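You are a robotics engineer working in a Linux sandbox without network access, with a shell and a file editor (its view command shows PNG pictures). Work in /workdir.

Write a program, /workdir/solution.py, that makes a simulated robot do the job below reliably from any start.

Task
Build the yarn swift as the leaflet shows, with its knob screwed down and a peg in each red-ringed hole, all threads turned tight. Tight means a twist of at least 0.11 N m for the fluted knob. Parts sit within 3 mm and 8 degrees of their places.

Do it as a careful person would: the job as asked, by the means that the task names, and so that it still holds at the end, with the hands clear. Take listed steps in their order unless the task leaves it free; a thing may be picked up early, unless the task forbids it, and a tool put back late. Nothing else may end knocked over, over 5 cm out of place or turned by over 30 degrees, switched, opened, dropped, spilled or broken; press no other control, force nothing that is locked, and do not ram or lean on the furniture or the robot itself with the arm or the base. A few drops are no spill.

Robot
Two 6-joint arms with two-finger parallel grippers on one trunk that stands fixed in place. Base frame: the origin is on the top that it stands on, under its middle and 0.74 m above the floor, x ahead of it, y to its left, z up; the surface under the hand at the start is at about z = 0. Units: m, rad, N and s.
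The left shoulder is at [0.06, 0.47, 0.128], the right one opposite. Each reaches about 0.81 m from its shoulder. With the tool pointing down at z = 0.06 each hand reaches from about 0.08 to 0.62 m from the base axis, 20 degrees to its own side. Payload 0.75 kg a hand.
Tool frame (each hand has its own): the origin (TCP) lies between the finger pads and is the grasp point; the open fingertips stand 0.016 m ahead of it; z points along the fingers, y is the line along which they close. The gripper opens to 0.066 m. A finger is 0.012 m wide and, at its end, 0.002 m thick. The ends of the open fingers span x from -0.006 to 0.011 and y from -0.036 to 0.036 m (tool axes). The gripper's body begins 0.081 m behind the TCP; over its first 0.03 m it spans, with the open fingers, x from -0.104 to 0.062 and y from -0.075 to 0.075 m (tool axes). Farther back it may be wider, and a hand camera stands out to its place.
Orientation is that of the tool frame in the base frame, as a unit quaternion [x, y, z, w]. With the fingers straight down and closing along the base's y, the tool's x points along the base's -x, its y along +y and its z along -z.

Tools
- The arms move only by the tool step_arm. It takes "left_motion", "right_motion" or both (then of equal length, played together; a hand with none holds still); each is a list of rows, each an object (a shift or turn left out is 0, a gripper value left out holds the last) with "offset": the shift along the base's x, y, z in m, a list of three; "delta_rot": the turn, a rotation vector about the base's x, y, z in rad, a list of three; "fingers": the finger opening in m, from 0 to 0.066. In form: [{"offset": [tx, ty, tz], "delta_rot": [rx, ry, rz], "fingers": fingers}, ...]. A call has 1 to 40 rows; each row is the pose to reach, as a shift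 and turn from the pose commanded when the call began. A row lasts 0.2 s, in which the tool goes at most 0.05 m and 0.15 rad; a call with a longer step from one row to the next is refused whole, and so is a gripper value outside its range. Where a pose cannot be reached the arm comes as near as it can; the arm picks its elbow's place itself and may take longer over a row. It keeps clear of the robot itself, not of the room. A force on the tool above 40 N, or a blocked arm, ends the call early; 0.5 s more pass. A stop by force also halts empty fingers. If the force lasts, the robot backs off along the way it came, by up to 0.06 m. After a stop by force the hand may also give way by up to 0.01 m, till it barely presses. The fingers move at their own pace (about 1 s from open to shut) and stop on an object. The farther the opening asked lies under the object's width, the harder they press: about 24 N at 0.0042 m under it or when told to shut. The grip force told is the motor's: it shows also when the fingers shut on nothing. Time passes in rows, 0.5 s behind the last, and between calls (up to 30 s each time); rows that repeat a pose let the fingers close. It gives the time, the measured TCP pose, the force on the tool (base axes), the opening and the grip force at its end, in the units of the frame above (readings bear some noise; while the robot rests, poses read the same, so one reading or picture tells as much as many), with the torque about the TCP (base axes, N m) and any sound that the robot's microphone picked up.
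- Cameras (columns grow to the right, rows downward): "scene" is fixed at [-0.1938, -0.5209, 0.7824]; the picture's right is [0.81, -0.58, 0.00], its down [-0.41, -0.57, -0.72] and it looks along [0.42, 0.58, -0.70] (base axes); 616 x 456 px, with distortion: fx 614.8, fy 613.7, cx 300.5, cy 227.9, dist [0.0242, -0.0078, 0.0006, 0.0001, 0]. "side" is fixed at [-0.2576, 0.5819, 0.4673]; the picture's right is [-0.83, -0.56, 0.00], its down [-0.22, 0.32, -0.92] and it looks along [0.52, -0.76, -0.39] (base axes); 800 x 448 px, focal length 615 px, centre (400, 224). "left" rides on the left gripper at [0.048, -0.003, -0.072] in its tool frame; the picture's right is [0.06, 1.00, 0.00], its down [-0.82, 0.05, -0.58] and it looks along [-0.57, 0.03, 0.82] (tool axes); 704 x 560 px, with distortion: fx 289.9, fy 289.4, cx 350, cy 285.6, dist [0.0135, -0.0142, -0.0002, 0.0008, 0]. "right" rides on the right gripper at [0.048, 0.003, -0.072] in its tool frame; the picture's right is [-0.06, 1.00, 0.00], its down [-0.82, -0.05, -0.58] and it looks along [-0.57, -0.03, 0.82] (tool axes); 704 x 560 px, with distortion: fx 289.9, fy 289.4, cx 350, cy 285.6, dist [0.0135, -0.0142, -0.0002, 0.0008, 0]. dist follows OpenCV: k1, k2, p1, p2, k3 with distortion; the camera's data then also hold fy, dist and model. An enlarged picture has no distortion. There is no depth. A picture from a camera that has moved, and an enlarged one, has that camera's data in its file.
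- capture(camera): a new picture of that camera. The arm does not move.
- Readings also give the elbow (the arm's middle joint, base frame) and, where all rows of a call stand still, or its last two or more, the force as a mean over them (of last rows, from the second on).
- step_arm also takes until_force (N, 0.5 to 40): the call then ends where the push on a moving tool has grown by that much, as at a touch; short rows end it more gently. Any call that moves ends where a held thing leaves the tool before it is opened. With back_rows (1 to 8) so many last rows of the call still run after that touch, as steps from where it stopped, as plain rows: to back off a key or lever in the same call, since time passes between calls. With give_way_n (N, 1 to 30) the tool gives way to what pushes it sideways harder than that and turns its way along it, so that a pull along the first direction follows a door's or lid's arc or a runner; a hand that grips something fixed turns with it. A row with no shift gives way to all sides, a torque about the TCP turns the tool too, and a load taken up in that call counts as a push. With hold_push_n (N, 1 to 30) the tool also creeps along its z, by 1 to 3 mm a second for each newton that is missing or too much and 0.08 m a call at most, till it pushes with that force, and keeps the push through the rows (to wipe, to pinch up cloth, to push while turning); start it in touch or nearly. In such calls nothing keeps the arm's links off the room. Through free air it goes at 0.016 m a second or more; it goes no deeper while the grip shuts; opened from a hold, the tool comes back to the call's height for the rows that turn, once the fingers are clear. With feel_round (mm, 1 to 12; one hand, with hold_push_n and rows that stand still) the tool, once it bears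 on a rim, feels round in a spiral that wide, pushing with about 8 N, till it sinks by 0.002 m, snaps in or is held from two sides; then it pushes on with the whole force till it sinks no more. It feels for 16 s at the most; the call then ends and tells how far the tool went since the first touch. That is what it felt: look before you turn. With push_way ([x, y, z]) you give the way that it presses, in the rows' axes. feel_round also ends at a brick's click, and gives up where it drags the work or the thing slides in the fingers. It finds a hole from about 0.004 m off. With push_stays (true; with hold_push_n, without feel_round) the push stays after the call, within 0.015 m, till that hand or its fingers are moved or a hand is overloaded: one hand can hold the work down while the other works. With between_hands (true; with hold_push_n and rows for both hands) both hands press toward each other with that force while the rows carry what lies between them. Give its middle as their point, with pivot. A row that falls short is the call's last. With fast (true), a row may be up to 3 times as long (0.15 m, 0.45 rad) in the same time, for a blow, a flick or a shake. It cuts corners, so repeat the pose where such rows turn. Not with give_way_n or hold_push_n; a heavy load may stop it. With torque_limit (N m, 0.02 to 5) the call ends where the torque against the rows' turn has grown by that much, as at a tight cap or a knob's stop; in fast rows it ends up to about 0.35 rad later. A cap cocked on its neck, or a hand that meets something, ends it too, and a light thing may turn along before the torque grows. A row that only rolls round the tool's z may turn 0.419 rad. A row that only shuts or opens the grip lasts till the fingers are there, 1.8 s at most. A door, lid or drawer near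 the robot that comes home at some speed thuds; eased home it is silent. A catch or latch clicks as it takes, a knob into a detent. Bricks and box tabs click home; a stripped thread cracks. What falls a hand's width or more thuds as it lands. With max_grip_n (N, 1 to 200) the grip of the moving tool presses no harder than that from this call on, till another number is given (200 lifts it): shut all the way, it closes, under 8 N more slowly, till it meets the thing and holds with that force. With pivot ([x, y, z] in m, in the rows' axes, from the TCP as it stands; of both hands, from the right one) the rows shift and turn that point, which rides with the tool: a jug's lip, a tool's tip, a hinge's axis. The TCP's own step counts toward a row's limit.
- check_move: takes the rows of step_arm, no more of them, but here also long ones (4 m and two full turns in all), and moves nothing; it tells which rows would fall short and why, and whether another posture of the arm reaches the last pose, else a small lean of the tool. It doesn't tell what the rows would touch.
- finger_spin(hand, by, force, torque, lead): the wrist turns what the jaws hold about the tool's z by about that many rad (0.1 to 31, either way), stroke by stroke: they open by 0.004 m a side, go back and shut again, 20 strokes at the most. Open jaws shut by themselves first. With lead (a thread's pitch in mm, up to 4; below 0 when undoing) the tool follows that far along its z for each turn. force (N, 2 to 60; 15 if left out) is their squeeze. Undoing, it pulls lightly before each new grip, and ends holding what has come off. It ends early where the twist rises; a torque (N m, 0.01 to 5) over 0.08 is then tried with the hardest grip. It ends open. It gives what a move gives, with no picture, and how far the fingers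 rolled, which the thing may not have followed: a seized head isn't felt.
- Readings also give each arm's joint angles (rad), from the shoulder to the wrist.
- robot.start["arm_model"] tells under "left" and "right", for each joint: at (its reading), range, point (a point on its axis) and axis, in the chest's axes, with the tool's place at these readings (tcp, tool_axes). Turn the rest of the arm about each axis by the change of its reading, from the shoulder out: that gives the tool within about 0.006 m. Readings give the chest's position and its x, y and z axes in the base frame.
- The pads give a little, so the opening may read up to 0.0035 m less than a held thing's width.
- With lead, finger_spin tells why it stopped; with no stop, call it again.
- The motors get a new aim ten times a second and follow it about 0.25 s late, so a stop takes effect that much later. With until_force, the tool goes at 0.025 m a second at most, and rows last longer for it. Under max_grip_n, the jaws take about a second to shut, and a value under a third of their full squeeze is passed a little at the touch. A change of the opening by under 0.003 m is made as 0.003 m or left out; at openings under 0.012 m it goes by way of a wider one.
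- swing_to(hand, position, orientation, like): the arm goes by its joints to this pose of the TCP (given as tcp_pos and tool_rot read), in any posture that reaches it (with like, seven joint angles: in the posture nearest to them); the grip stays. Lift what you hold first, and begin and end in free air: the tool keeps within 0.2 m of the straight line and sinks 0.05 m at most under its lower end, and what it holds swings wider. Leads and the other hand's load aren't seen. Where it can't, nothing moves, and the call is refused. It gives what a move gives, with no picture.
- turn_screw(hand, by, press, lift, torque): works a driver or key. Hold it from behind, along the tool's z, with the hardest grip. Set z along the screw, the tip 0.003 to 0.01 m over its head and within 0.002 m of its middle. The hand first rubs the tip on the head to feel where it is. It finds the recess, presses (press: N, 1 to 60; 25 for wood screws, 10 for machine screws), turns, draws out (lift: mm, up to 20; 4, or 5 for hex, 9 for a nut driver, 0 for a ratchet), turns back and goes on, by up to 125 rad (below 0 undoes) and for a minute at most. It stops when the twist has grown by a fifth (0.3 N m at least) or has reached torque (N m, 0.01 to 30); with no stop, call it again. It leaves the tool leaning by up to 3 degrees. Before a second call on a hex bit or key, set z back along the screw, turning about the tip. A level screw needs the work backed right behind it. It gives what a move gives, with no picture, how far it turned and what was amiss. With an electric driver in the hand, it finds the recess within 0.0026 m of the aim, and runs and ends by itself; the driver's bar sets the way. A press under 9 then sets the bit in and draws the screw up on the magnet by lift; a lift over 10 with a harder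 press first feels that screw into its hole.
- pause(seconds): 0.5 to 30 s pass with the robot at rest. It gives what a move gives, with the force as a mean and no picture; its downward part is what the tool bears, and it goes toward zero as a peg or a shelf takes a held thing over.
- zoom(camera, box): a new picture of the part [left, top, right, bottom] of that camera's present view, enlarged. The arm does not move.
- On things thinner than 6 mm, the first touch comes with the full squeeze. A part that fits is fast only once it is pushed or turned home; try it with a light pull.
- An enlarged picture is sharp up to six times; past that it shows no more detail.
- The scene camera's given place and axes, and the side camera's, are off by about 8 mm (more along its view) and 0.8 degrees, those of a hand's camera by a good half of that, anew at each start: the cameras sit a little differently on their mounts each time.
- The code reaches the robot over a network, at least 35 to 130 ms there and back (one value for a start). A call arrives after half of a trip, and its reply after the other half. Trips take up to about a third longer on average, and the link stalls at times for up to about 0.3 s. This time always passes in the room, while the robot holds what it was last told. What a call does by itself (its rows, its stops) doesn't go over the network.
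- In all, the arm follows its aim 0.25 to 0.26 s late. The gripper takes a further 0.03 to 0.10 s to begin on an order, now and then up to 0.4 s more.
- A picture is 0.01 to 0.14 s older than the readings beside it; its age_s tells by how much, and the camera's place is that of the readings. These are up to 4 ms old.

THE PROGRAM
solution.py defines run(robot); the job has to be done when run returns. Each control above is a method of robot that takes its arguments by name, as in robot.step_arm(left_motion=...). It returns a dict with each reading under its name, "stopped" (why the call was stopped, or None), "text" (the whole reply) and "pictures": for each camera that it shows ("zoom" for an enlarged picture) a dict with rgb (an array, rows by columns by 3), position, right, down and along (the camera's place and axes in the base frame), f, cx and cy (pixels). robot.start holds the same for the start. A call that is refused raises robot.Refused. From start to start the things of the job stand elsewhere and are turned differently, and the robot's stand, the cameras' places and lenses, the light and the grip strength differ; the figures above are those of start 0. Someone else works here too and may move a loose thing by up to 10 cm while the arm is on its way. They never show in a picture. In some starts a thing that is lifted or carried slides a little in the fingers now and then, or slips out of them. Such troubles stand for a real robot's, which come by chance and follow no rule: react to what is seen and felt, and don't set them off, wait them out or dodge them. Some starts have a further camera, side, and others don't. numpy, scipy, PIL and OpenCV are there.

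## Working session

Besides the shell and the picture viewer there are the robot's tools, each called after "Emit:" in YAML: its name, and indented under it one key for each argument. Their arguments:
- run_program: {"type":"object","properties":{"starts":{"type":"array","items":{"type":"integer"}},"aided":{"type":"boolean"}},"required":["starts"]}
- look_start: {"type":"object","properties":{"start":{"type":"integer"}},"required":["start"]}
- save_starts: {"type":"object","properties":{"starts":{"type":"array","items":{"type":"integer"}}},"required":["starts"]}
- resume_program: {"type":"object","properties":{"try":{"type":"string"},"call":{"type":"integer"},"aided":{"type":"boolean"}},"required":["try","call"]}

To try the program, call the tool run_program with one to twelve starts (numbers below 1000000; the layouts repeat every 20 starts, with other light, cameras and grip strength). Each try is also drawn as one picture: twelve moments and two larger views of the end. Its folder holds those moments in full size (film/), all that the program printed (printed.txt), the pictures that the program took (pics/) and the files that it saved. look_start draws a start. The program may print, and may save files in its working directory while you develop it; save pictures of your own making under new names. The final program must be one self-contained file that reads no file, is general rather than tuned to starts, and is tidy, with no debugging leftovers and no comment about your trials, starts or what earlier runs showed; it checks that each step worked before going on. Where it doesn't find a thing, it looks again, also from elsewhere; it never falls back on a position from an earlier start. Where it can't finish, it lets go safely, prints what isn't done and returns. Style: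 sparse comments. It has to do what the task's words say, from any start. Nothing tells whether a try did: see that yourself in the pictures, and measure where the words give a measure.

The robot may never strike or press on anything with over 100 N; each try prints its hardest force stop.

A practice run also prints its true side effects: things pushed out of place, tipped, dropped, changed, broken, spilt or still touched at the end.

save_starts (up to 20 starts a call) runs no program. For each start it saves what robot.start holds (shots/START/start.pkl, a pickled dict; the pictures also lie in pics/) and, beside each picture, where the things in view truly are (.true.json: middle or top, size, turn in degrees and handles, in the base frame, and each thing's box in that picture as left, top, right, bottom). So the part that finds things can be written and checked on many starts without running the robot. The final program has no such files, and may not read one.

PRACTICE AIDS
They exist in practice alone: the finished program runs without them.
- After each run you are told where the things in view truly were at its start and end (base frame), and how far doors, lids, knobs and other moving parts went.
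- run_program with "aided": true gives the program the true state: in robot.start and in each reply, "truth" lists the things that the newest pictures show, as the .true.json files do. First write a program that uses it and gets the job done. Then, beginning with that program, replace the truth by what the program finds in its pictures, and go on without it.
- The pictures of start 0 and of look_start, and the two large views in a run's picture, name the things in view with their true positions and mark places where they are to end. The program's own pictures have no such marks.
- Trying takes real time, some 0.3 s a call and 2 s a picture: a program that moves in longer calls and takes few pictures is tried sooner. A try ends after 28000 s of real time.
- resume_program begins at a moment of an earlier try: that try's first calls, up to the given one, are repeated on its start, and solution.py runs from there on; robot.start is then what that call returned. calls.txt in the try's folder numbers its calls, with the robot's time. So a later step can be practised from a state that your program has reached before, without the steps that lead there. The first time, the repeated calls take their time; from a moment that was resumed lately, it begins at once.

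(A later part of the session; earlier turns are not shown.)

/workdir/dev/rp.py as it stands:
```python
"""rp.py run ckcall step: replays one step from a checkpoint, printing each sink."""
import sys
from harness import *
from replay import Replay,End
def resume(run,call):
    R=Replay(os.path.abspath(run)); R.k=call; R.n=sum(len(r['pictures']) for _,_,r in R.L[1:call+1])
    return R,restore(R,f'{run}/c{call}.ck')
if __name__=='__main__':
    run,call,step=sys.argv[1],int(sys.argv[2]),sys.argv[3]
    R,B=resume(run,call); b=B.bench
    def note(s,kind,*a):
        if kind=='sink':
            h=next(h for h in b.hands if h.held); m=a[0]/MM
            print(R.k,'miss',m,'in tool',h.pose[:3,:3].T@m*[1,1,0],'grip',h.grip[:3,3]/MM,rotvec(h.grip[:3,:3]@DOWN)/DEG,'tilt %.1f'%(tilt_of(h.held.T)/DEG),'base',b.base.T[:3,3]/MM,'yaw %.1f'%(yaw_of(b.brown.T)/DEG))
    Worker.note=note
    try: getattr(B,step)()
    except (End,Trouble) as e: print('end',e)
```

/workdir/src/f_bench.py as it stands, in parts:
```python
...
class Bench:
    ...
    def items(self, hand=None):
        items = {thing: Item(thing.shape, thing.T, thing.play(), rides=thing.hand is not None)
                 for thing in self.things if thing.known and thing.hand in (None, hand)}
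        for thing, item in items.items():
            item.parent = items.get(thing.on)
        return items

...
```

View /tmp/m.png

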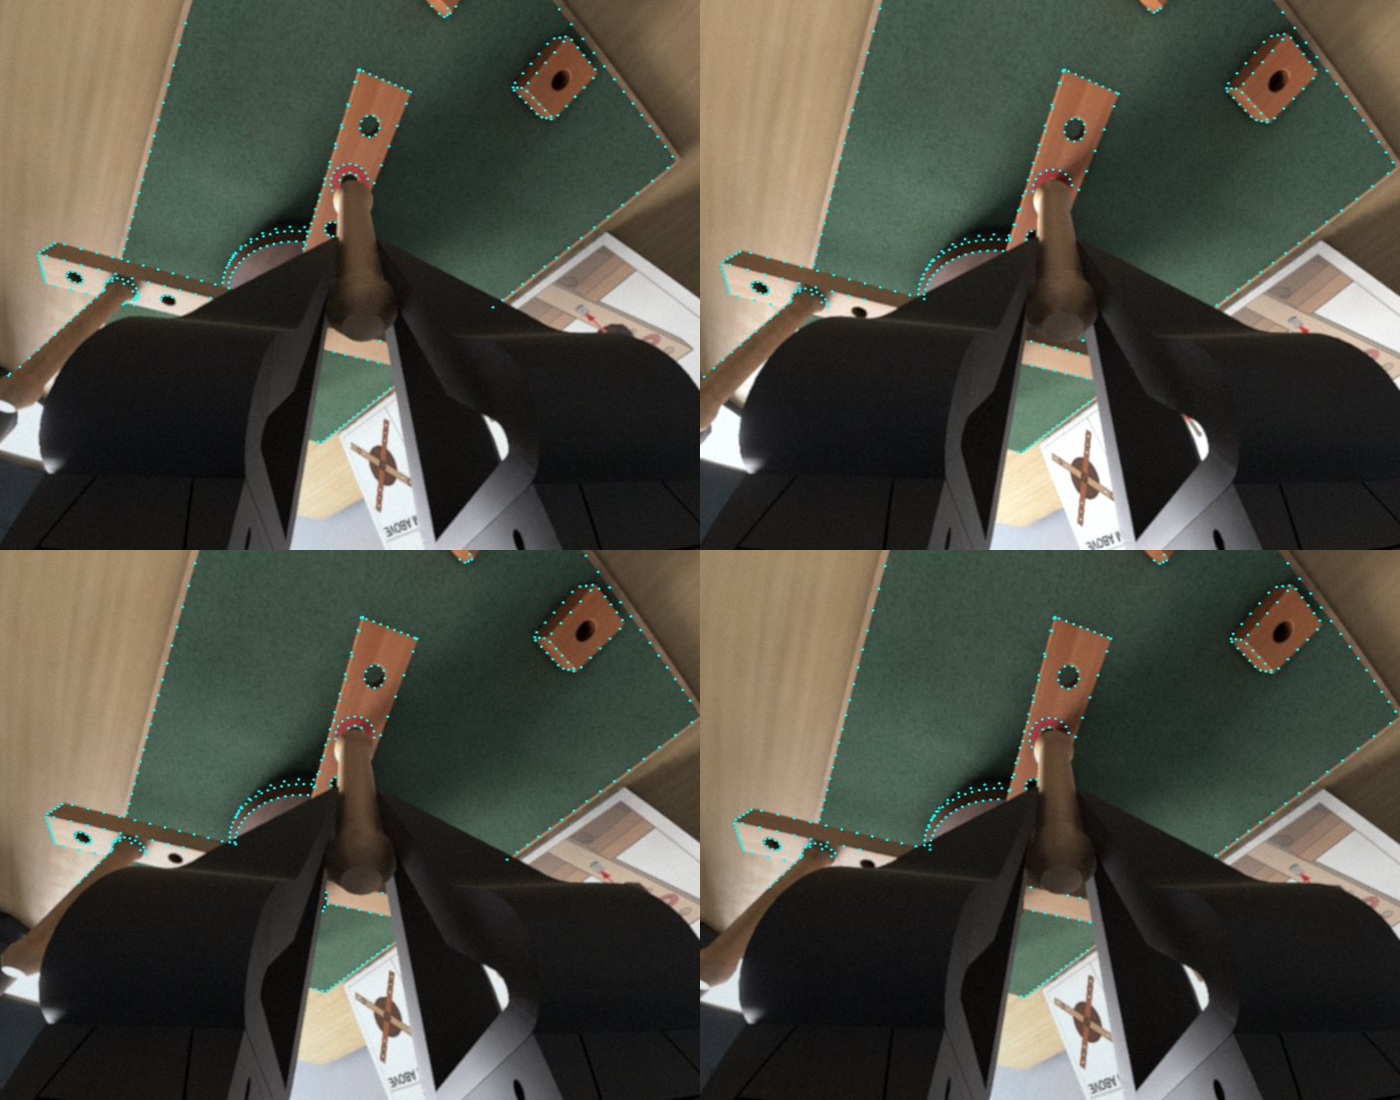

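Emit:
run_program:
  starts: [3072,3074,3075,3076,3077,3078,3079,3080,3094,3095,3096,3098]

```text
start 3072: the program ran to its end; ended at 936 s after 473 calls; force stops 0; side effects: none; picture: runs/066_start3072/film.png
truly, at the start (base frame, m): swift base middle [0.367, 0.08, 0.044], turned 90.0 degrees; thick bearing washer middle [0.465, 0.276, 0.013], turned 17.0 degrees; brown swift arm middle [0.18, 0.181, 0.016], turned -69.0 degrees; pale swift arm middle [0.469, 0.052, 0.017], turned -89.0 degrees; skein peg middle [0.393, -0.179, 0.063], turned -89.0 degrees; skein peg middle [0.384, 0.281, 0.063], turned -89.0 degrees; skein peg middle [0.303, -0.181, 0.063], turned -89.0 degrees; skein peg middle [0.294, 0.279, 0.063], turned -89.0 degrees; fluted knob middle [0.411, -0.116, 0.02], turned 8.0 degrees; green felt board middle [0.354, 0.05, 0.013], turned -89.0 degrees; swift leaflet middle [0.63, 0.05, 0.133], turned -90.0 degrees; blue felt board middle [0.45, -0.216, -0.151], turned -90.0 degrees
truly, at the end (base frame, m): swift base middle [0.364, 0.08, 0.044], turned 87.0 degrees; thick bearing washer middle [0.363, 0.08, 0.047], turned 64.0 degrees; brown swift arm middle [0.364, 0.08, 0.059], turned -106.0 degrees; pale swift arm middle [0.365, 0.08, 0.059], turned -15.0 degrees; skein peg middle [0.331, -0.04, 0.105], turned -62.0 degrees; skein peg middle [0.397, 0.2, 0.105], turned -89.0 degrees; skein peg middle [0.245, 0.113, 0.107], turned -49.0 degrees; skein peg middle [0.486, 0.047, 0.103], turned -102.0 degrees; fluted knob middle [0.364, 0.08, 0.079], turned 48.0 degrees; wing nut middle [0.378, -0.481, -0.147], turned -90.0 degrees; wing nut middle [0.436, -0.481, -0.147], turned -90.0 degrees; wing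 nut middle [0.494, -0.481, -0.147], turned -90.0 degrees
{kno F0.50 [417, -100, 9]}
washer l c4 t0 @17: <slid [0, 0, 3] [0, 6, 0] L8> 34 25 10 7 1 r-0 r-0
brown l c7 t0 @50: 25 20 16 r0 r-0
pale l c6 t20 @75: 17 11 9 r-0 r-0
knob r c2 t10 @104: 12 7 2 1
knob l c4 t0 @128: <slid [-3, 0, 0] [0, 0, 0] L48> grip [-4.1 -0.4] 0 15 4 0 ![the knob sits askew in the fingers L53]
knob l c3 t0 @155: grip [-0.7  0.1] 3 10 k8.1 k7.8 k6.4 k5.4 k4.3 k3.1 k2.4 ~16 ~19 ~18 ~18 ~19 ~19 ~33
peg r c1 t30 @263: <slid [-2, 0, 3] [0, -3, 0] L74> 14 15 <slid [-4, 0, 2] [0, -4, 0] L80> 14 12 9 4 1 r1 r1
peg l c1 t30 @368: 10 5 0 r-1 r-0
peg r c0 t10 @394: 13 13 11 11 5 -0 r0 r0
peg l c0 t0 @440: 11 5 2 0 r-0 r0 inspect 
left: 0 calls 474

start 3074: the program ran to its end; ended at 796 s after 413 calls; force stops 0; side effects: none; picture: runs/066_start3074/film.png
truly, at the start (base frame, m): swift base middle [0.35, 0.05, 0.044], turned -90.0 degrees; thick bearing washer middle [0.392, 0.22, 0.013], turned 70.0 degrees; brown swift arm middle [0.223, 0.308, 0.017], turned -83.0 degrees; pale swift arm middle [0.476, 0.004, 0.017], turned -90.0 degrees; skein peg middle [0.395, -0.18, 0.063], turned -90.0 degrees; skein peg middle [0.395, 0.28, 0.063], turned -90.0 degrees; skein peg middle [0.305, -0.18, 0.063], turned -90.0 degrees; skein peg middle [0.305, 0.28, 0.063], turned -90.0 degrees; fluted knob middle [0.39, -0.071, 0.02], turned 40.0 degrees; green felt board middle [0.36, 0.05, 0.013], turned -90.0 degrees; swift leaflet middle [0.63, 0.05, 0.133], turned -90.0 degrees
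truly, at the end (base frame, m): swift base middle [0.348, 0.051, 0.044], turned -91.0 degrees; thick bearing washer middle [0.348, 0.051, 0.047], turned 141.0 degrees; brown swift arm middle [0.348, 0.051, 0.059], turned -119.0 degrees; pale swift arm middle [0.349, 0.051, 0.059], turned -29.0 degrees; skein peg middle [0.288, -0.059, 0.105], turned -86.0 degrees; skein peg middle [0.24, 0.111, 0.107], turned -118.0 degrees; skein peg middle [0.458, -0.01, 0.103], turned -86.0 degrees; skein peg middle [0.409, 0.159, 0.105], turned -102.0 degrees; fluted knob middle [0.348, 0.051, 0.079], turned 176.0 degrees
{bas F0.49 [357, 49, 9]} {bro F0.56 [228, 307, 9]}
washer l c5 t10 @17: 33 20 9 3 0 r-0 r-0
brown l c3 t0 @47: 26 22 19 15 r0 r-0
pale l c2 t20 @77: 18 12 7 r-1 r-0
knob r c1 t0 @104: 14 2 0
knob l c3 t0 @125: grip [ 0.3 -0.1] 1 10 9 k7.9 k7.1 k6.5 k5.1 k4.3 k2.9 k2.1 ~14 ~18 ~19 ~17 ~16 ~21
peg r c1 t30 @222: 10 7 2 1 r0 r0
peg l c0 t0 @257: 14 14 15 15 15 12 10 5 2 2 r2 r1
peg l c0 t0 @344: 13 13 11 6 2 0 r-0 r0
peg r c0 t0 @380: 10 5 2 -0 r-2 r-0 inspect 
left: 0 calls 414

start 3075: the program ran to its end; ended at 837 s after 412 calls; force stops 0; side effects: none; picture: runs/066_start3075/film.png
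truly, at the start (base frame, m): swift base middle [0.352, 0.122, 0.044], turned -99.0 degrees; thick bearing washer middle [0.453, 0.252, 0.013], turned -26.0 degrees; brown swift arm middle [0.197, 0.166, 0.017], turned 78.0 degrees; pale swift arm middle [0.472, 0.044, 0.017], turned 90.0 degrees; skein peg middle [0.39, -0.128, 0.063], turned -88.0 degrees; skein peg middle [0.375, 0.332, 0.063], turned -88.0 degrees; skein peg middle [0.3, -0.131, 0.063], turned -88.0 degrees; skein peg middle [0.286, 0.329, 0.063], turned -88.0 degrees; fluted knob middle [0.397, -0.054, 0.02], turned -9.0 degrees; green felt board middle [0.348, 0.101, 0.013], turned -88.0 degrees; swift leaflet middle [0.63, 0.05, 0.133], turned -90.0 degrees
truly, at the end (base frame, m): swift base middle [0.352, 0.123, 0.044], turned -99.0 degrees; thick bearing washer middle [0.351, 0.123, 0.047], turned -45.0 degrees; brown swift arm middle [0.351, 0.123, 0.059], turned 73.0 degrees; pale swift arm middle [0.351, 0.123, 0.059], turned 162.0 degrees; skein peg middle [0.316, 0.003, 0.105], turned -76.0 degrees; skein peg middle [0.232, 0.162, 0.105], turned -120.0 degrees; skein peg middle [0.47, 0.085, 0.105], turned -56.0 degrees; skein peg middle [0.387, 0.243, 0.105], turned -105.0 degrees; fluted knob middle [0.352, 0.123, 0.079], turned -147.0 degrees
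{was F0.32 [354, 122, 42]}
washer l c4 t0 @19: 33 21 9 4 0 r-0 r-0
brown l c2 t0 @48: 27 23 19 17 r17 r-0 r-0
pale l c1 t10 @79: 18 15 9 r-1 r-1
knob r c4 t0 @110: 14 10 4 2
knob l c5 t0 @132: grip [1.  0.2] 1 10 8 k8.9 k7.5 k6.3 k5.0 k4.2 k3.0 k2.1 ~19 ~16 ~19 ~15 ~18 ~18 ~30
peg l c2 t30 @237: 14 14 10 6 0 r-0 r-0
peg r c0 t10 @300: 13 13 11 7 3 2 1 r1 r0
peg l c0 t0 @352: 12 7 2 0 r0 r0
peg l c0 t0 @382: 11 5 1 r-1 r-0 inspect 
left: 0 calls 413

start 3076: the program ran to its end; ended at 764 s after 362 calls; force stops 0; side effects: none; picture: runs/066_start3076/film.png
truly, at the start (base frame, m): swift base middle [0.361, -0.042, 0.044], turned -74.0 degrees; thick bearing washer middle [0.284, 0.082, 0.013], turned -122.0 degrees; brown swift arm middle [0.133, -0.104, 0.016], turned -73.0 degrees; pale swift arm middle [0.4, 0.269, 0.017], turned 91.0 degrees; skein peg middle [0.344, -0.177, 0.063], turned -89.0 degrees; skein peg middle [0.336, 0.282, 0.063], turned -89.0 degrees; skein peg middle [0.254, -0.179, 0.063], turned -89.0 degrees; skein peg middle [0.246, 0.281, 0.063], turned -89.0 degrees; fluted knob middle [0.421, -0.168, 0.02], turned -57.0 degrees; green felt board middle [0.305, 0.052, 0.013], turned -89.0 degrees; swift leaflet middle [0.58, 0.05, 0.133], turned -90.0 degrees
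truly, at the end (base frame, m): swift base middle [0.324, -0.012, 0.044], turned -65.0 degrees; thick bearing washer middle [0.324, -0.011, 0.047], turned -142.0 degrees; brown swift arm middle [0.325, -0.012, 0.059], turned -150.0 degrees; pale swift arm middle [0.325, -0.012, 0.059], turned -59.0 degrees; skein peg middle [0.39, -0.12, 0.103], turned -89.0 degrees; skein peg middle [0.261, 0.095, 0.107], turned -120.0 degrees; skein peg middle [0.217, -0.074, 0.105], turned -74.0 degrees; skein peg middle [0.434, 0.05, 0.105], turned -78.0 degrees; fluted knob middle [0.324, -0.012, 0.079], turned 169.0 degrees
draw [-20.  20.   0.]
washer l c4 t10 @37: 34 21 10 5 0 r-0 r-1
brown r c4 t0 @67: 25 19 17 r-0 r0
pale l c2 t10 @92: 18 15 10 8 r-0 r-0 TURN-15
knob r c5 t0 @133: grip [ 1.4 -0.1] 1 10 9 k8.1 k7.2 k6.2 k5.3 k4.3 k3.4 k2.1 ~15 ~18 ~18 ~14 ~19 ~22
peg l c1 t20 @235: 11 5 1 r-0 r-0 TURN15
peg r c0 t0 @278: 12 7 2 0 r0 r0
peg r c0 t0 @305: 10 6 1 r-0 r0
peg l c0 t0 @329: 11 5 2 -1 r-1 r-0 inspect 
left: 0 calls 363

start 3077: the program ran to its end; ended at 840 s after 404 calls; force stops 0; side effects: none; picture: runs/066_start3077/film.png
truly, at the start (base frame, m): swift base middle [0.296, 0.056, 0.044], turned -90.0 degrees; thick bearing washer middle [0.317, 0.162, 0.013], turned 22.0 degrees; brown swift arm middle [0.138, 0.139, 0.017], turned -74.0 degrees; pale swift arm middle [0.421, 0.057, 0.017], turned -90.0 degrees; skein peg middle [0.343, -0.174, 0.063], turned -90.0 degrees; skein peg middle [0.34, 0.286, 0.063], turned -90.0 degrees; skein peg middle [0.253, -0.174, 0.063], turned -90.0 degrees; skein peg middle [0.25, 0.286, 0.063], turned -90.0 degrees; fluted knob middle [0.297, -0.094, 0.02], turned -90.0 degrees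; green felt board middle [0.306, 0.056, 0.013], turned -90.0 degrees; swift leaflet middle [0.582, 0.061, 0.133], turned -90.0 degrees
truly, at the end (base frame, m): swift base middle [0.296, 0.057, 0.044], turned -90.0 degrees; thick bearing washer middle [0.295, 0.057, 0.047], turned 43.0 degrees; brown swift arm middle [0.295, 0.057, 0.059], turned -63.0 degrees; pale swift arm middle [0.295, 0.056, 0.059], turned 25.0 degrees; skein peg middle [0.352, -0.055, 0.105], turned -76.0 degrees; skein peg middle [0.409, 0.11, 0.104], turned -90.0 degrees; skein peg middle [0.183, 0.003, 0.105], turned -71.0 degrees; skein peg middle [0.239, 0.168, 0.105], turned -106.0 degrees; fluted knob middle [0.296, 0.057, 0.079], turned 143.0 degrees
washer l c4 t0 @16: 32 22 9 5 0 r0 r-0
brown l c7 t0 @46: 26 19 17 r0 r0
pale l c2 t10 @71: 18 17 11 9 r-0 r-0 TURN30
knob r c2 t20 @111: 16 3 -0
knob l c5 t0 @132: grip [-1.7  0.1] 1 11 8 k8.7 k8.1 k7.0 k5.9 k5.0 k3.6 k2.5 k1.7 ~11 ~12 ~12 ~15 ~16 ~16 ~18 ~18 ~18 ~20 ~16 ~38
peg r c0 t10 @250: 12 10 6 1 r-0 r-0
peg l c0 t0 @284: 11 7 1 r0 r0
peg l c0 t0 @315: 13 13 10 5 0 r-1 r-0
peg r c0 t0 @347: 13 13 9 6 3 1 r1 r1 inspect 
left: 0 calls 405

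start 3078: the program ran to its end; ended at 789 s after 386 calls; force stops 0; side effects: none; picture: runs/066_start3078/film.png
truly, at the start (base frame, m): swift base middle [0.292, 0.053, 0.044], turned -92.0 degrees; thick bearing washer middle [0.298, 0.243, 0.013], turned 38.0 degrees; brown swift arm middle [0.17, 0.032, 0.017], turned 84.0 degrees; pale swift arm middle [0.423, 0.106, 0.017], turned -99.0 degrees; skein peg middle [0.33, -0.178, 0.063], turned -92.0 degrees; skein peg middle [0.343, 0.281, 0.063], turned -92.0 degrees; skein peg middle [0.241, -0.176, 0.063], turned -92.0 degrees; skein peg middle [0.253, 0.284, 0.063], turned -92.0 degrees; fluted knob middle [0.405, -0.16, 0.02], turned 99.0 degrees; green felt board middle [0.302, 0.053, 0.013], turned -92.0 degrees; swift leaflet middle [0.58, 0.05, 0.133], turned -90.0 degrees
truly, at the end (base frame, m): swift base middle [0.291, 0.053, 0.044], turned -92.0 degrees; thick bearing washer middle [0.291, 0.053, 0.047], turned 52.0 degrees; brown swift arm middle [0.291, 0.053, 0.059], turned 90.0 degrees; pale swift arm middle [0.292, 0.052, 0.059], turned 0.0 degrees; skein peg middle [0.292, -0.073, 0.105], turned -75.0 degrees; skein peg middle [0.418, 0.053, 0.103], turned -103.0 degrees; skein peg middle [0.168, 0.052, 0.107], turned -75.0 degrees; skein peg middle [0.292, 0.178, 0.105], turned -89.0 degrees; fluted knob middle [0.291, 0.053, 0.079], turned -76.0 degrees
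washer l c5 t10 @24: 32 21 9 4 1 r-0 r-0
brown l c2 t0 @55: 25 20 17 r-0 r0
pale l c2 t10 @78: 19 16 11 9 r-1 r-0
knob r c1 t0 @107: 15 3 -0
knob l c4 t0 @128: ![the brown bar is not where it was L52] {bas l0.57 [295, 50, 9]} {bro l0.73 [295, 50, 51]} grip [-0.5 -0. ] 1 9 k7.5 k6.6 k5.6 k4.5 k3.6 ~-3 ~0 ~4 ~-2 ~-1 k2.4 k1.4 ~14 ~15 ~17 ~11 ~17 ~17 ~22
peg l c1 t20 @237: 12 12 12 10 5 0 r-0 r0
peg r c0 t10 @291: 12 10 6 3 1 r1 r0
peg l c0 t0 @324: 12 10 5 -0 r-0 r0
peg r c0 t0 @352: 10 6 2 1 r0 r0 inspect 
left: 0 calls 387

start 3079: the program ran to its end; ended at 753 s after 366 calls; force stops 0; side effects: none; picture: runs/066_start3079/film.png
truly, at the start (base frame, m): swift base middle [0.3, 0.0, 0.044], turned -90.0 degrees; thick bearing washer middle [0.422, 0.224, 0.013], turned 161.0 degrees; brown swift arm middle [0.15, -0.1, 0.017], turned -79.0 degrees; pale swift arm middle [0.425, 0.0, 0.017], turned -90.0 degrees; skein peg middle [0.345, -0.23, 0.063], turned -90.0 degrees; skein peg middle [0.345, 0.23, 0.063], turned -90.0 degrees; skein peg middle [0.255, -0.23, 0.063], turned -90.0 degrees; skein peg middle [0.255, 0.23, 0.063], turned -90.0 degrees; fluted knob middle [0.448, -0.223, 0.02], turned -91.0 degrees; green felt board middle [0.31, 0.0, 0.013], turned -90.0 degrees; swift leaflet middle [0.582, -0.047, 0.133], turned -90.0 degrees
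truly, at the end (base frame, m): swift base middle [0.299, 0.0, 0.044], turned -90.0 degrees; thick bearing washer middle [0.299, 0.0, 0.047], turned 98.0 degrees; brown swift arm middle [0.299, 0.0, 0.059], turned -92.0 degrees; pale swift arm middle [0.3, 0.0, 0.059], turned 178.0 degrees; skein peg middle [0.425, -0.004, 0.103], turned -90.0 degrees; skein peg middle [0.175, 0.004, 0.107], turned -122.0 degrees; skein peg middle [0.294, -0.125, 0.105], turned -73.0 degrees; skein peg middle [0.304, 0.125, 0.105], turned -91.0 degrees; fluted knob middle [0.299, 0.0, 0.079], turned 125.0 degrees
{bro F0.48 [144, -110, 9]} {kno F0.55 [441, -239, 9]}
washer l c4 t0 @17: 32 22 11 6 0 r-0 r-0
brown r c2 t0 @47: 25 21 17 r17 r0 r0
pale r c2 t10 @77: 16 13 9 r-0 r-0
knob r c4 t0 @102: grip [-2.1 -0. ] 0 9 k9.1 k7.8 k7.1 k5.7 k4.9 k3.8 k2.6 k1.8 ~10 ~14 ~12 ~12 ~15 ~18 ~15 ~20 ~18 ~18 ~18 ~18 ~34
peg r c1 t20 @219: 14 11 5 2 1 r-4 r0
peg l c0 t0 @256: 12 11 6 1 r0 r0
peg r c0 t0 @288: 12 10 5 0 r0 r-0
peg l c0 t0 @320: 13 13 12 9 4 0 r-0 r0 inspect 
left: 0 calls 367

start 3080: the program ran to its end; ended at 743 s after 360 calls; force stops 0; side effects: none; picture: runs/066_start3080/film.png
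truly, at the start (base frame, m): swift base middle [0.25, 0.0, 0.044], turned -90.0 degrees; thick bearing washer middle [0.247, 0.104, 0.013], turned 97.0 degrees; brown swift arm middle [0.135, 0.0, 0.017], turned -90.0 degrees; pale swift arm middle [0.36, -0.042, 0.017], turned 93.0 degrees; skein peg middle [0.295, -0.23, 0.063], turned -90.0 degrees; skein peg middle [0.295, 0.23, 0.063], turned -90.0 degrees; skein peg middle [0.205, -0.23, 0.063], turned -90.0 degrees; skein peg middle [0.205, 0.23, 0.063], turned -90.0 degrees; fluted knob middle [0.285, -0.157, 0.02], turned 104.0 degrees; door lever middle [0.672, 0.711, 0.281], turned to -0.0 degrees (shut 0.0, open 40.0)
truly, at the end (base frame, m): swift base middle [0.25, 0.0, 0.044], turned -90.0 degrees; thick bearing washer middle [0.25, 0.0, 0.047], turned 113.0 degrees; brown swift arm middle [0.25, 0.0, 0.059], turned -103.0 degrees; pale swift arm middle [0.251, 0.0, 0.059], turned -14.0 degrees; skein peg middle [0.222, -0.122, 0.105], turned -59.0 degrees; skein peg middle [0.13, 0.029, 0.107], turned -119.0 degrees; skein peg middle [0.373, -0.03, 0.103], turned -89.0 degrees; skein peg middle [0.279, 0.121, 0.105], turned -90.0 degrees; fluted knob middle [0.25, 0.0, 0.079], turned -114.0 degrees; door lever middle [0.672, 0.711, 0.281], turned to -0.0 degrees (shut 0.0, open 40.0)
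truly, parts that move: door lever turns from 0 (shut) to 40 (open) degrees: -0 at the start, -0 to -0 on the way, -0 at the end
washer l c4 t0 @16: 33 21 8 4 1 r0 r0
brown r c4 t0 @48: 25 22 17 r-0 r-0
pale r c2 t10 @77: 18 17 12 8 r-1 r-0
knob r c4 t0 @113: grip [ 1.7 -0. ] 1 11 9 k8.4 k8.7 k8.3 k6.6 k6.1 k3.6 k3.2 ~16 ~15 ~16 ~14 ~19 ~40
peg r c0 t10 @221: 10 6 3 1 r0 r0
peg l c0 t0 @249: 13 10 6 1 r1 r0
peg r c0 t0 @276: 11 6 1 r-0 r-0
peg l c0 t0 @306: 14 13 10 5 0 r1 r1 inspect 
left: 0 calls 361

start 3094: the program ran to its end; ended at 789 s after 384 calls; force stops 0; side effects: none; picture: runs/066_start3094/film.png
truly, at the start (base frame, m): swift base middle [0.35, 0.05, 0.044], turned -90.0 degrees; thick bearing washer middle [0.392, 0.22, 0.013], turned 70.0 degrees; brown swift arm middle [0.223, 0.308, 0.017], turned -83.0 degrees; pale swift arm middle [0.476, 0.004, 0.017], turned -90.0 degrees; skein peg middle [0.395, -0.18, 0.063], turned -90.0 degrees; skein peg middle [0.395, 0.28, 0.063], turned -90.0 degrees; skein peg middle [0.305, -0.18, 0.063], turned -90.0 degrees; skein peg middle [0.305, 0.28, 0.063], turned -90.0 degrees; fluted knob middle [0.39, -0.071, 0.02], turned 40.0 degrees; green felt board middle [0.36, 0.05, 0.013], turned -90.0 degrees; swift leaflet middle [0.63, 0.05, 0.133], turned -90.0 degrees
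truly, at the end (base frame, m): swift base middle [0.349, 0.05, 0.044], turned -90.0 degrees; thick bearing washer middle [0.349, 0.05, 0.047], turned 143.0 degrees; brown swift arm middle [0.349, 0.05, 0.059], turned -104.0 degrees; pale swift arm middle [0.349, 0.05, 0.059], turned -13.0 degrees; skein peg middle [0.227, 0.078, 0.105], turned -61.0 degrees; skein peg middle [0.379, 0.172, 0.105], turned -104.0 degrees; skein peg middle [0.319, -0.071, 0.105], turned -75.0 degrees; skein peg middle [0.471, 0.022, 0.105], turned -106.0 degrees; fluted knob middle [0.349, 0.05, 0.079], turned -22.0 degrees
{kno F0.53 [402, -132, 9]}
washer l c5 t10 @17: 34 23 11 5 1 r-1 r-0
brown l c3 t0 @48: 26 24 18 17 r-0 r-0
pale l c2 t20 @74: ![the pale bar is not where it was L31] 17 14 9 r8 r-1 r-1
knob r c1 t0 @108: 15 4 1 1
knob l c4 t0 @130: grip [0.4 0.2] 1 9 k8.2 k7.2 k6.1 k4.9 k3.9 k2.9 k1.8 ~20 ~19 ~19 ~19 ~20 ~18 ~44
peg l c1 t30 @238: 14 11 6 1 r-1 r-0
peg r c1 t20 @278: 11 5 2 1 r-3 r0
peg r c0 t0 @309: 13 12 11 7 2 -0 r-0 r-0
peg l c0 t0 @352: 12 9 4 0 r-0 r0 inspect 
left: 0 calls 385

start 3095: the program ran to its end; ended at 707 s after 344 calls; force stops 0; side effects: none; picture: runs/066_start3095/film.png
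truly, at the start (base frame, m): swift base middle [0.352, 0.122, 0.044], turned -99.0 degrees; thick bearing washer middle [0.453, 0.252, 0.013], turned -26.0 degrees; brown swift arm middle [0.197, 0.166, 0.017], turned 78.0 degrees; pale swift arm middle [0.472, 0.044, 0.017], turned 90.0 degrees; skein peg middle [0.39, -0.128, 0.063], turned -88.0 degrees; skein peg middle [0.375, 0.332, 0.063], turned -88.0 degrees; skein peg middle [0.3, -0.131, 0.063], turned -88.0 degrees; skein peg middle [0.285, 0.329, 0.063], turned -88.0 degrees; fluted knob middle [0.397, -0.054, 0.02], turned -9.0 degrees; green felt board middle [0.348, 0.101, 0.013], turned -88.0 degrees; swift leaflet middle [0.63, 0.05, 0.133], turned -90.0 degrees
truly, at the end (base frame, m): swift base middle [0.352, 0.123, 0.044], turned -98.0 degrees; thick bearing washer middle [0.351, 0.123, 0.047], turned -42.0 degrees; brown swift arm middle [0.352, 0.123, 0.059], turned 90.0 degrees; pale swift arm middle [0.353, 0.123, 0.059], turned -179.0 degrees; skein peg middle [0.352, -0.002, 0.105], turned -76.0 degrees; skein peg middle [0.353, 0.248, 0.105], turned -75.0 degrees; skein peg middle [0.228, 0.121, 0.107], turned -76.0 degrees; skein peg middle [0.478, 0.124, 0.103], turned -103.0 degrees; fluted knob middle [0.352, 0.123, 0.079], turned 94.0 degrees; wing nut middle [0.32, -0.481, -0.147], turned -90.0 degrees; wing nut middle [0.378, -0.481, -0.147], turned -90.0 degrees; wing nut middle [0.436, -0.481, -0.147], turned -90.0 degrees; wing nut middle [0.494, -0.481, -0.147], turned -90.0 degrees
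washer l c4 t0 @16: 33 21 9 5 1 r-0 r-0
brown l c2 t0 @46: 25 21 15 r-0 r-0
pale l c2 t10 @71: 17 13 9 r-0 r-0
knob r c3 t10 @101: 16 3 -0
knob l c3 t0 @124: grip [0.5 0.2] 1 9 k8.3 k7.5 k6.2 k5.1 k4.0 k3.0 k2.1 ~22 ~16 ~18 ~17 ~18 ~26
peg r c2 t30 @215: 13 13 11 5 1 r1 r0
peg r c1 t20 @261: 12 9 8 1 r-1 r-0
peg l c0 t10 @286: 6 6 5 r-0 r-0
peg l c0 t0 @317: 11 5 1 r-0 r0 inspect 
left: 0 calls 345

start 3096: the program ran to its end; ended at 900 s after 447 calls; force stops 0; side effects: none; picture: runs/066_start3096/film.png
truly, at the start (base frame, m): swift base middle [0.361, -0.042, 0.044], turned -74.0 degrees; thick bearing washer middle [0.285, 0.082, 0.013], turned -122.0 degrees; brown swift arm middle [0.133, -0.104, 0.016], turned -73.0 degrees; pale swift arm middle [0.4, 0.269, 0.017], turned 91.0 degrees; skein peg middle [0.344, -0.178, 0.063], turned -89.0 degrees; skein peg middle [0.336, 0.282, 0.063], turned -89.0 degrees; skein peg middle [0.254, -0.179, 0.063], turned -89.0 degrees; skein peg middle [0.246, 0.281, 0.063], turned -89.0 degrees; fluted knob middle [0.421, -0.168, 0.02], turned -57.0 degrees; green felt board middle [0.305, 0.052, 0.013], turned -89.0 degrees; swift leaflet middle [0.58, 0.05, 0.133], turned -90.0 degrees
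truly, at the end (base frame, m): swift base middle [0.338, -0.02, 0.044], turned -67.0 degrees; thick bearing washer middle [0.338, -0.019, 0.047], turned -139.0 degrees; brown swift arm middle [0.338, -0.02, 0.059], turned -137.0 degrees; pale swift arm middle [0.338, -0.02, 0.059], turned -45.0 degrees; skein peg middle [0.427, -0.109, 0.103], turned -84.0 degrees; skein peg middle [0.25, 0.068, 0.107], turned -119.0 degrees; skein peg middle [0.248, -0.106, 0.105], turned -89.0 degrees; skein peg middle [0.429, 0.066, 0.105], turned -89.0 degrees; fluted knob middle [0.338, -0.02, 0.079], turned 172.0 degrees
draw [-20.  20.   0.]
washer l c4 t10 @35: 32 23 12 8 3 1 r0 r0
brown r c5 t0 @72: 25 21 17 r0 r0
pale l c2 t10 @99: 17 13 8 r-0 r-0 TURN15
knob r c5 t0 @137: grip [ 0.3 -0.1] 1 9 k8.6 k8.0 k6.8 k6.2 k4.7 k4.0 k2.8 k2.0 ~8 ~5 ~10 ~8 ~12 ~14 ~12 ~16 ~16 ~20 ~18 ~16 ~12 ~34
peg l c1 t20 @259: 13 13 10 8 2 0 r-0 r0
peg r c0 t10 @302: 11 7 3 0 r0 r-0
peg l c0 t0 @336: ![the pale bar is not where it was L90] {bas l0.60 [339, -19, 9]} {bro l0.56 [341, -20, 51]} ![the pale bar is not where it was L94] {bro l0.68 [339, -20, 51]} 12 10 5 0
peg r c0 t0 @386: 12 11 3 2 0 r-1 r-0
peg l c0 t0 @414: 10 6 1 r0 r0 inspect 
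left: 0 calls 448

start 3098: the program ran to its end; ended at 767 s after 365 calls; force stops 0; side effects: none; picture: runs/066_start3098/film.png
truly, at the start (base frame, m): swift base middle [0.292, 0.053, 0.044], turned -92.0 degrees; thick bearing washer middle [0.298, 0.243, 0.013], turned 38.0 degrees; brown swift arm middle [0.17, 0.032, 0.017], turned 84.0 degrees; pale swift arm middle [0.423, 0.106, 0.017], turned -99.0 degrees; skein peg middle [0.33, -0.178, 0.063], turned -92.0 degrees; skein peg middle [0.343, 0.281, 0.063], turned -92.0 degrees; skein peg middle [0.24, -0.176, 0.063], turned -92.0 degrees; skein peg middle [0.253, 0.284, 0.063], turned -92.0 degrees; fluted knob middle [0.405, -0.161, 0.02], turned 99.0 degrees; green felt board middle [0.302, 0.052, 0.013], turned -92.0 degrees; swift leaflet middle [0.58, 0.05, 0.133], turned -90.0 degrees
truly, at the end (base frame, m): swift base middle [0.291, 0.053, 0.044], turned -93.0 degrees; thick bearing washer middle [0.29, 0.053, 0.047], turned 52.0 degrees; brown swift arm middle [0.291, 0.054, 0.059], turned 91.0 degrees; pale swift arm middle [0.291, 0.053, 0.059], turned 1.0 degrees; skein peg middle [0.292, -0.072, 0.105], turned -75.0 degrees; skein peg middle [0.417, 0.055, 0.103], turned -100.0 degrees; skein peg middle [0.167, 0.052, 0.107], turned -75.0 degrees; skein peg middle [0.29, 0.178, 0.105], turned -90.0 degrees; fluted knob middle [0.291, 0.053, 0.079], turned -113.0 degrees
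washer l c5 t10 @16: 35 33 25 7 3 1 r0 r-0
brown l c2 t0 @51: 24 19 17 r-0 r-0
pale l c2 t10 @78: 17 12 9 r-0 r0
knob r c1 t0 @105: 15 4 -0
knob l c4 t0 @128: grip [ 0.1 -0. ] 1 11 9 k7.8 k6.8 k5.9 k4.9 k4.1 k2.8 k1.7 ~15 ~17 ~18 ~13 ~16 ~16 ~20 ~17 ~18 ~14 ~30
peg l c1 t20 @238: 11 5 1 r-0 r0
peg r c0 t10 @265: 13 13 11 8 3 1 r1 r0
peg l c0 t0 @304: 11 5 1 r1 r0
peg r c0 t0 @331: 11 7 2 -0 r0 r0 inspect 
left: 0 calls 366
```

```bash
cd /workdir/dev; cat > tr1.py <<'E'
from rp import *
import glob,re
run=sys.argv[1]
for c in sorted(int(re.findall(r'c(\d+)\.ck',f)[0]) for f in glob.glob(run+'/*.ck')):
    R,B=resume(run,c); b=B.bench
    print(c,b.base.T[:3,3]/MM, b.board.T[:3,3]/MM)
R,B=resume(run,int(sys.argv[2]))
for k in range(int(sys.argv[2]),int(sys.argv[3])):
    n,a,r=R.L[k]
    print(k,n,[ (key,len(v)) if isinstance(v,list) else (key,v) for key,v in a.items()],[ (np.array(r[s+'_tcp_pos'])*1000,round(r[s+'_gripper_width']*1000,1),np.array(r[s+'_wrist_force'])) for s in ('left','right') if s+'_motion' in a])
E
python tr1.py ../runs/066_start3076 18 38; ls ../runs/066_start3076/*.ck
```

```text
20 [362.2 -42.3   9. ] [306.2  51.9   0. ]
67 [325.6 -11.9   9. ] [306.2  51.9   0. ]
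92 [325.5 -11.5   9. ] [306.2  51.9   0. ]
123 [325.6 -11.2   9. ] [306.2  51.9   0. ]
235 [325.4 -11.9   9. ] [306.2  51.9   0. ]
267 [325.3 -11.9   9. ] [306.2  51.9   0. ]
305 [325.7 -11.6   9. ] [306.2  51.9   0. ]
329 [325.4 -11.6   9. ] [306.2  51.9   0. ]
../runs/066_start3076/c123.ck
../runs/066_start3076/c20.ck
../runs/066_start3076/c235.ck
../runs/066_start3076/c267.ck
../runs/066_start3076/c305.ck
../runs/066_start3076/c329.ck
../runs/066_start3076/c67.ck
../runs/066_start3076/c92.ckTraceback (most recent call last):
  File "/workdir/dev/tr1.py", line 7, in <module>
    R,B=resume(run,int(sys.argv[2]))
        ~~~~~~^^^^^^^^^^^^^^^^^^^^^^
  File "/workdir/dev/rp.py", line 7, in resume
    return R,restore(R,f'{run}/c{call}.ck')
             ~~~~~~~^^^^^^^^^^^^^^^^^^^^^^^
  File "/workdir/dev/harness.py", line 87, in restore
    return U(open(fn,'rb')).load()
             ~~~~^^^^^^^^^
FileNotFoundError: [Errno 2] No such file or directory: '../runs/066_start3076/c18.ck'
```

```bash
cd /workdir; cat src/e_hand.py
```

```text
from d_fit import *

# ---------------------------------------------------------------- one arm

DOWN = np.diag([-1.0, 1.0, -1.0])
OPEN = 66 * MM
TIP = np.array([3, 0, 16]) * MM


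class Trouble(Exception):
    """A step went wrong and has to be taken up again."""


def between(A, B, s, yaw=None):
    """The pose a share s of the way from A to B, turning by yaw about the vertical."""
    turn = B[:3, :3] @ A[:3, :3].T
    if yaw is None:
        yaw = math.atan2(turn[1, 0] - turn[0, 1], turn[0, 0] + turn[1, 1])
    lean = rotvec(rot(-EZ * yaw) @ turn)
    return pose(A[:3, 3] + s * (B[:3, 3] - A[:3, 3]), rot(EZ * yaw * s) @ rot(lean * s) @ A[:3, :3])


def sweep(A, B, pace=25 * MM, yaw=None):
    """Poses from A to B, one for each row, easing in and out."""
    turn = 2 * norm(gap(between(A, B, 0.5, yaw), A)[3:])
    rows = int(1.3 * max(norm(B[:3, 3] - A[:3, 3]) / pace, turn / 0.1)) + 2
    shares = np.arange(1, rows + 1) / rows
    return [between(A, B, s - 0.3 * math.sin(2 * math.pi * s) / (2 * math.pi), yaw) for s in shares]


class Hand:
    """Poses are true poses of the tool: the readings, corrected by what the hand's camera has shown."""
    FRICTION = np.array([5.3, 8.5, 9.1, 2.4, 2.5, 6.5]) * 1e-3
    SAG = np.array([0, 34, 35, 50, 30, 0]) * 1e-3
    DOUBT = np.r_[[0.03] * 6, 0.018, 0.018, 0.003, 0.004, 0.004, 0.02]

    def __init__(self, robot, name):
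        self.robot, self.name, self.side = robot, name, 1 if name == 'left' else -1
        self.chain = Chain(robot.start['arm_model'][name], np.array(robot.start['chest position']))
        self.offsets, self.covariance = np.zeros(12), np.diag(self.DOUBT ** 2)
        self.sightings, self.rest, self.rest_at = [], np.zeros(6), np.zeros(6)
        self.held, self.grip, self.was_stopped = None, None, True
        self.read(robot.start)
        self.command, self.drag, self.trim = self.reading, np.zeros(6), np.zeros(6)
        self.aim = self.q
        picture = Picture(robot.start['pictures'][name])
        picture.pose = inv(self.reading) @ picture.given
        fingers = Item(fingers_shape(self.width), np.eye(4))
        self.mount = Fit([picture], [fingers], spread(4, 0.35)).search().refine().camera

    def read(self, reply):
        own = lambda key: reply[f'{self.name}_{key}']
        self.reading = pose(own('tcp_pos'), Rotation.from_quat(own('tool_rot')).as_matrix())
        self.q = self.chain.polish(self.reading, np.array(own('joint angles'))[Chain.JOINTS])
        self.width, self.twist = own('gripper_width'), own('torque')[2]
        return reply

    @property
    def pose(self):
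        return self.true(self.q)

    def modelled(self, q):
        """The pose by the joint offsets and the stand's offset, and its derivative by these."""
        T, J = self.chain.jacobian(q + self.offsets[:6])
        T = pose(self.offsets[6:9], rot(self.offsets[9:])) @ T
        by_stand = np.eye(6)
        by_stand[:3, 3:] = np.cross(np.eye(3), T[:3, 3]).T
        return T, np.c_[J, by_stand]

    def nearby(self, q):
        return self.rest * math.exp(-0.5 * norm((q - self.rest_at) / [0.3, 0.4, 0.5, 1, 1, 2]) ** 2)

    def true(self, q):
        return moved(self.modelled(q)[0], self.nearby(q))

    def solve(self, T):
        """The joint readings at which the tool truly has this pose, or None."""
        stand = inv(pose(self.offsets[6:9], rot(self.offsets[9:])))
        q = self.chain.inverse(stand @ T)
        if q is None:
            return None
        q = self.chain.polish(stand @ moved(T, -self.nearby(q - self.offsets[:6])), q) - self.offsets[:6]
        low, high = self.chain.limits.T
        if q[2] < self.chain.straight + 0.14 or np.any(q < low + 0.05) or np.any(q > high - 0.05):
            return None
        return q

    def learn(self, T, covariance):
        """Takes in that the tool was seen at T."""
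        self.sightings = self.sightings[-24:] + [(self.q, T, covariance)]
        self.refit()

    def refit(self):
        for _ in range(2):
            information = np.diag(self.DOUBT ** -2.0)
            pull = -information @ self.offsets
            for q, seen, unsure in self.sightings:
                model, H = self.modelled(q)
                weight = np.linalg.inv(unsure + H[:, :6] @ H[:, :6].T * 0.004 ** 2 + np.diag([1e-6] * 3 + [1e-5] * 3))
                information += H.T @ weight @ H
                pull += H.T @ weight @ gap(seen, model)
            self.covariance = np.linalg.inv(information)
            self.offsets = self.offsets + self.covariance @ pull
        for q, seen, _ in self.sightings[-1:]:
            self.rest, self.rest_at = gap(seen, self.modelled(q)[0]), q

    def camera_spread(self):
        T, H = self.modelled(self.q)
        tool = H @ self.covariance @ H.T + np.diag([2 * MM] * 3 + [0.4 * DEG] * 3) ** 2
        lever = np.eye(6)
        lever[:3, 3:] = np.cross(np.eye(3), T[:3, :3] @ self.mount[:3, 3]).T
        return lever @ np.linalg.cholesky(tool)

    def picture(self):
        picture = Picture(self.robot.capture(camera=self.name)['pictures'][self.name])
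        picture.pose = self.pose @ self.mount
        return picture

    def fingers(self):
        return Item(fingers_shape(self.width), self.pose, rides=True, unseen=True)

    def sag(self, q):
        T, points, axes = self.chain.frames(q)
        return self.SAG * np.cross(axes, np.array([points[4]] * 3 + [T[:3, 3]] * 3) - points)[:, 2]

    def lead(self, q):
        """The pose to command so that the soft joints come to q."""
        self.drag = np.clip(self.drag + (q - self.aim) / 0.002, -1, 1)
        self.aim = q
        return self.chain.forward(q + self.sag(q) + self.FRICTION * self.drag + self.trim)

    def heed(self, reply):
        if self.read(reply)['stopped']:
            self.aim, self.drag, self.trim = self.q, np.zeros(6), np.zeros(6)
            self.command, self.was_stopped = self.lead(self.q), True
            raise Trouble(reply['stopped'])

    def play(self, commands, **options):
        fingers = {'fingers': options.pop('fingers')} if 'fingers' in options else {}
        for first in range(0, len(commands), 40):
            part = commands[first:first + 40]
            rows = [{'offset': d[:3].tolist(), 'delta_rot': d[3:].tolist(), **fingers}
                    for d in (gap(T, self.command) for T in part)]
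            self.heed(self.robot.step_arm(**{self.name + '_motion': rows}, **options))
            self.command = part[-1]

    def follow(self, poses, **options):
        joints = [self.solve(T) for T in poses]
        if any(q is None for q in joints):
            raise Trouble('out of reach')
        self.play([self.lead(q) for q in joints + joints[-1:]], **options)

    @property
    def aimed(self):
        return self.true(self.aim)

    def go(self, T, pace=20 * MM, **options):
        self.follow(sweep(self.aimed, T, pace), **options)

    def swing(self, T):
        """Goes to a nearby pose in the readings' terms; the command is then known exactly."""
        q = self.chain.inverse(T)
        if q is None:
            raise Trouble('out of reach')
        self.heed(self.robot.swing_to(hand=self.name, position=T[:3, 3].tolist(), like=np.insert(q, 2, 0).tolist(),
                                      orientation=Rotation.from_matrix(T[:3, :3]).as_quat().tolist()))
        self.command, self.aim, self.drag, self.trim = T, self.q, np.zeros(6), np.zeros(6)
        self.was_stopped = False

    @property
    def stretched(self):
        return self.q[2] < self.chain.straight + 0.15

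    def bend_elbow(self):
        """A stretched elbow may fold the wrong way; while the wrist stays at its stop, it cannot."""
        tip = np.eye(6)[4] * (self.chain.limits[4, 1] - self.q[4])
        bend = np.array([0, -0.5, 1, 0, 0, 0]) * (self.chain.straight + 0.5 - self.q[2])
        way = [self.q + tip * min(k / 4, 1) + bend * max(k - 4, 0) / 8 for k in range(1, 13)]
        self.command = self.reading
        self.play([self.chain.forward(q) for q in way])
        if self.stretched:
            raise Trouble(f'the {self.name} elbow does not bend')

    def glide(self, T):
        """Goes straight to a pose in the readings' terms."""
        if self.stretched:
            self.bend_elbow()
        self.play(sweep(self.command, T, 30 * MM))
        self.swing(T)

    @property
    def rolled(self):
        return self.aim[5] * self.chain.sense

    def holds(self, thing):
        widths = [thing.width] + [thing.height] * (thing.is_bar and thing.fell)
        return any(abs(self.width - width + 1.5 * MM) < 4 * MM for width in widths)

    def roll(self, angle, drop=0.0, step=0.13, **options):
        """Turns the wrist clockwise, as seen from behind, while the tool sinks by drop."""
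        start, d = self.aim, np.linalg.solve(self.chain.jacobian(self.aim)[1], np.r_[0, 0, -drop, 0, 0, 0])
        d[5], rows = angle * self.chain.sense, int(abs(angle) / step) + 1
        self.play([self.lead(start + d * min(k / rows, 1)) for k in range(1, rows + 2)], **options)

    def set_fingers(self, opening, **options):
        self.play([self.command] * 2, fingers=opening, **options)
```

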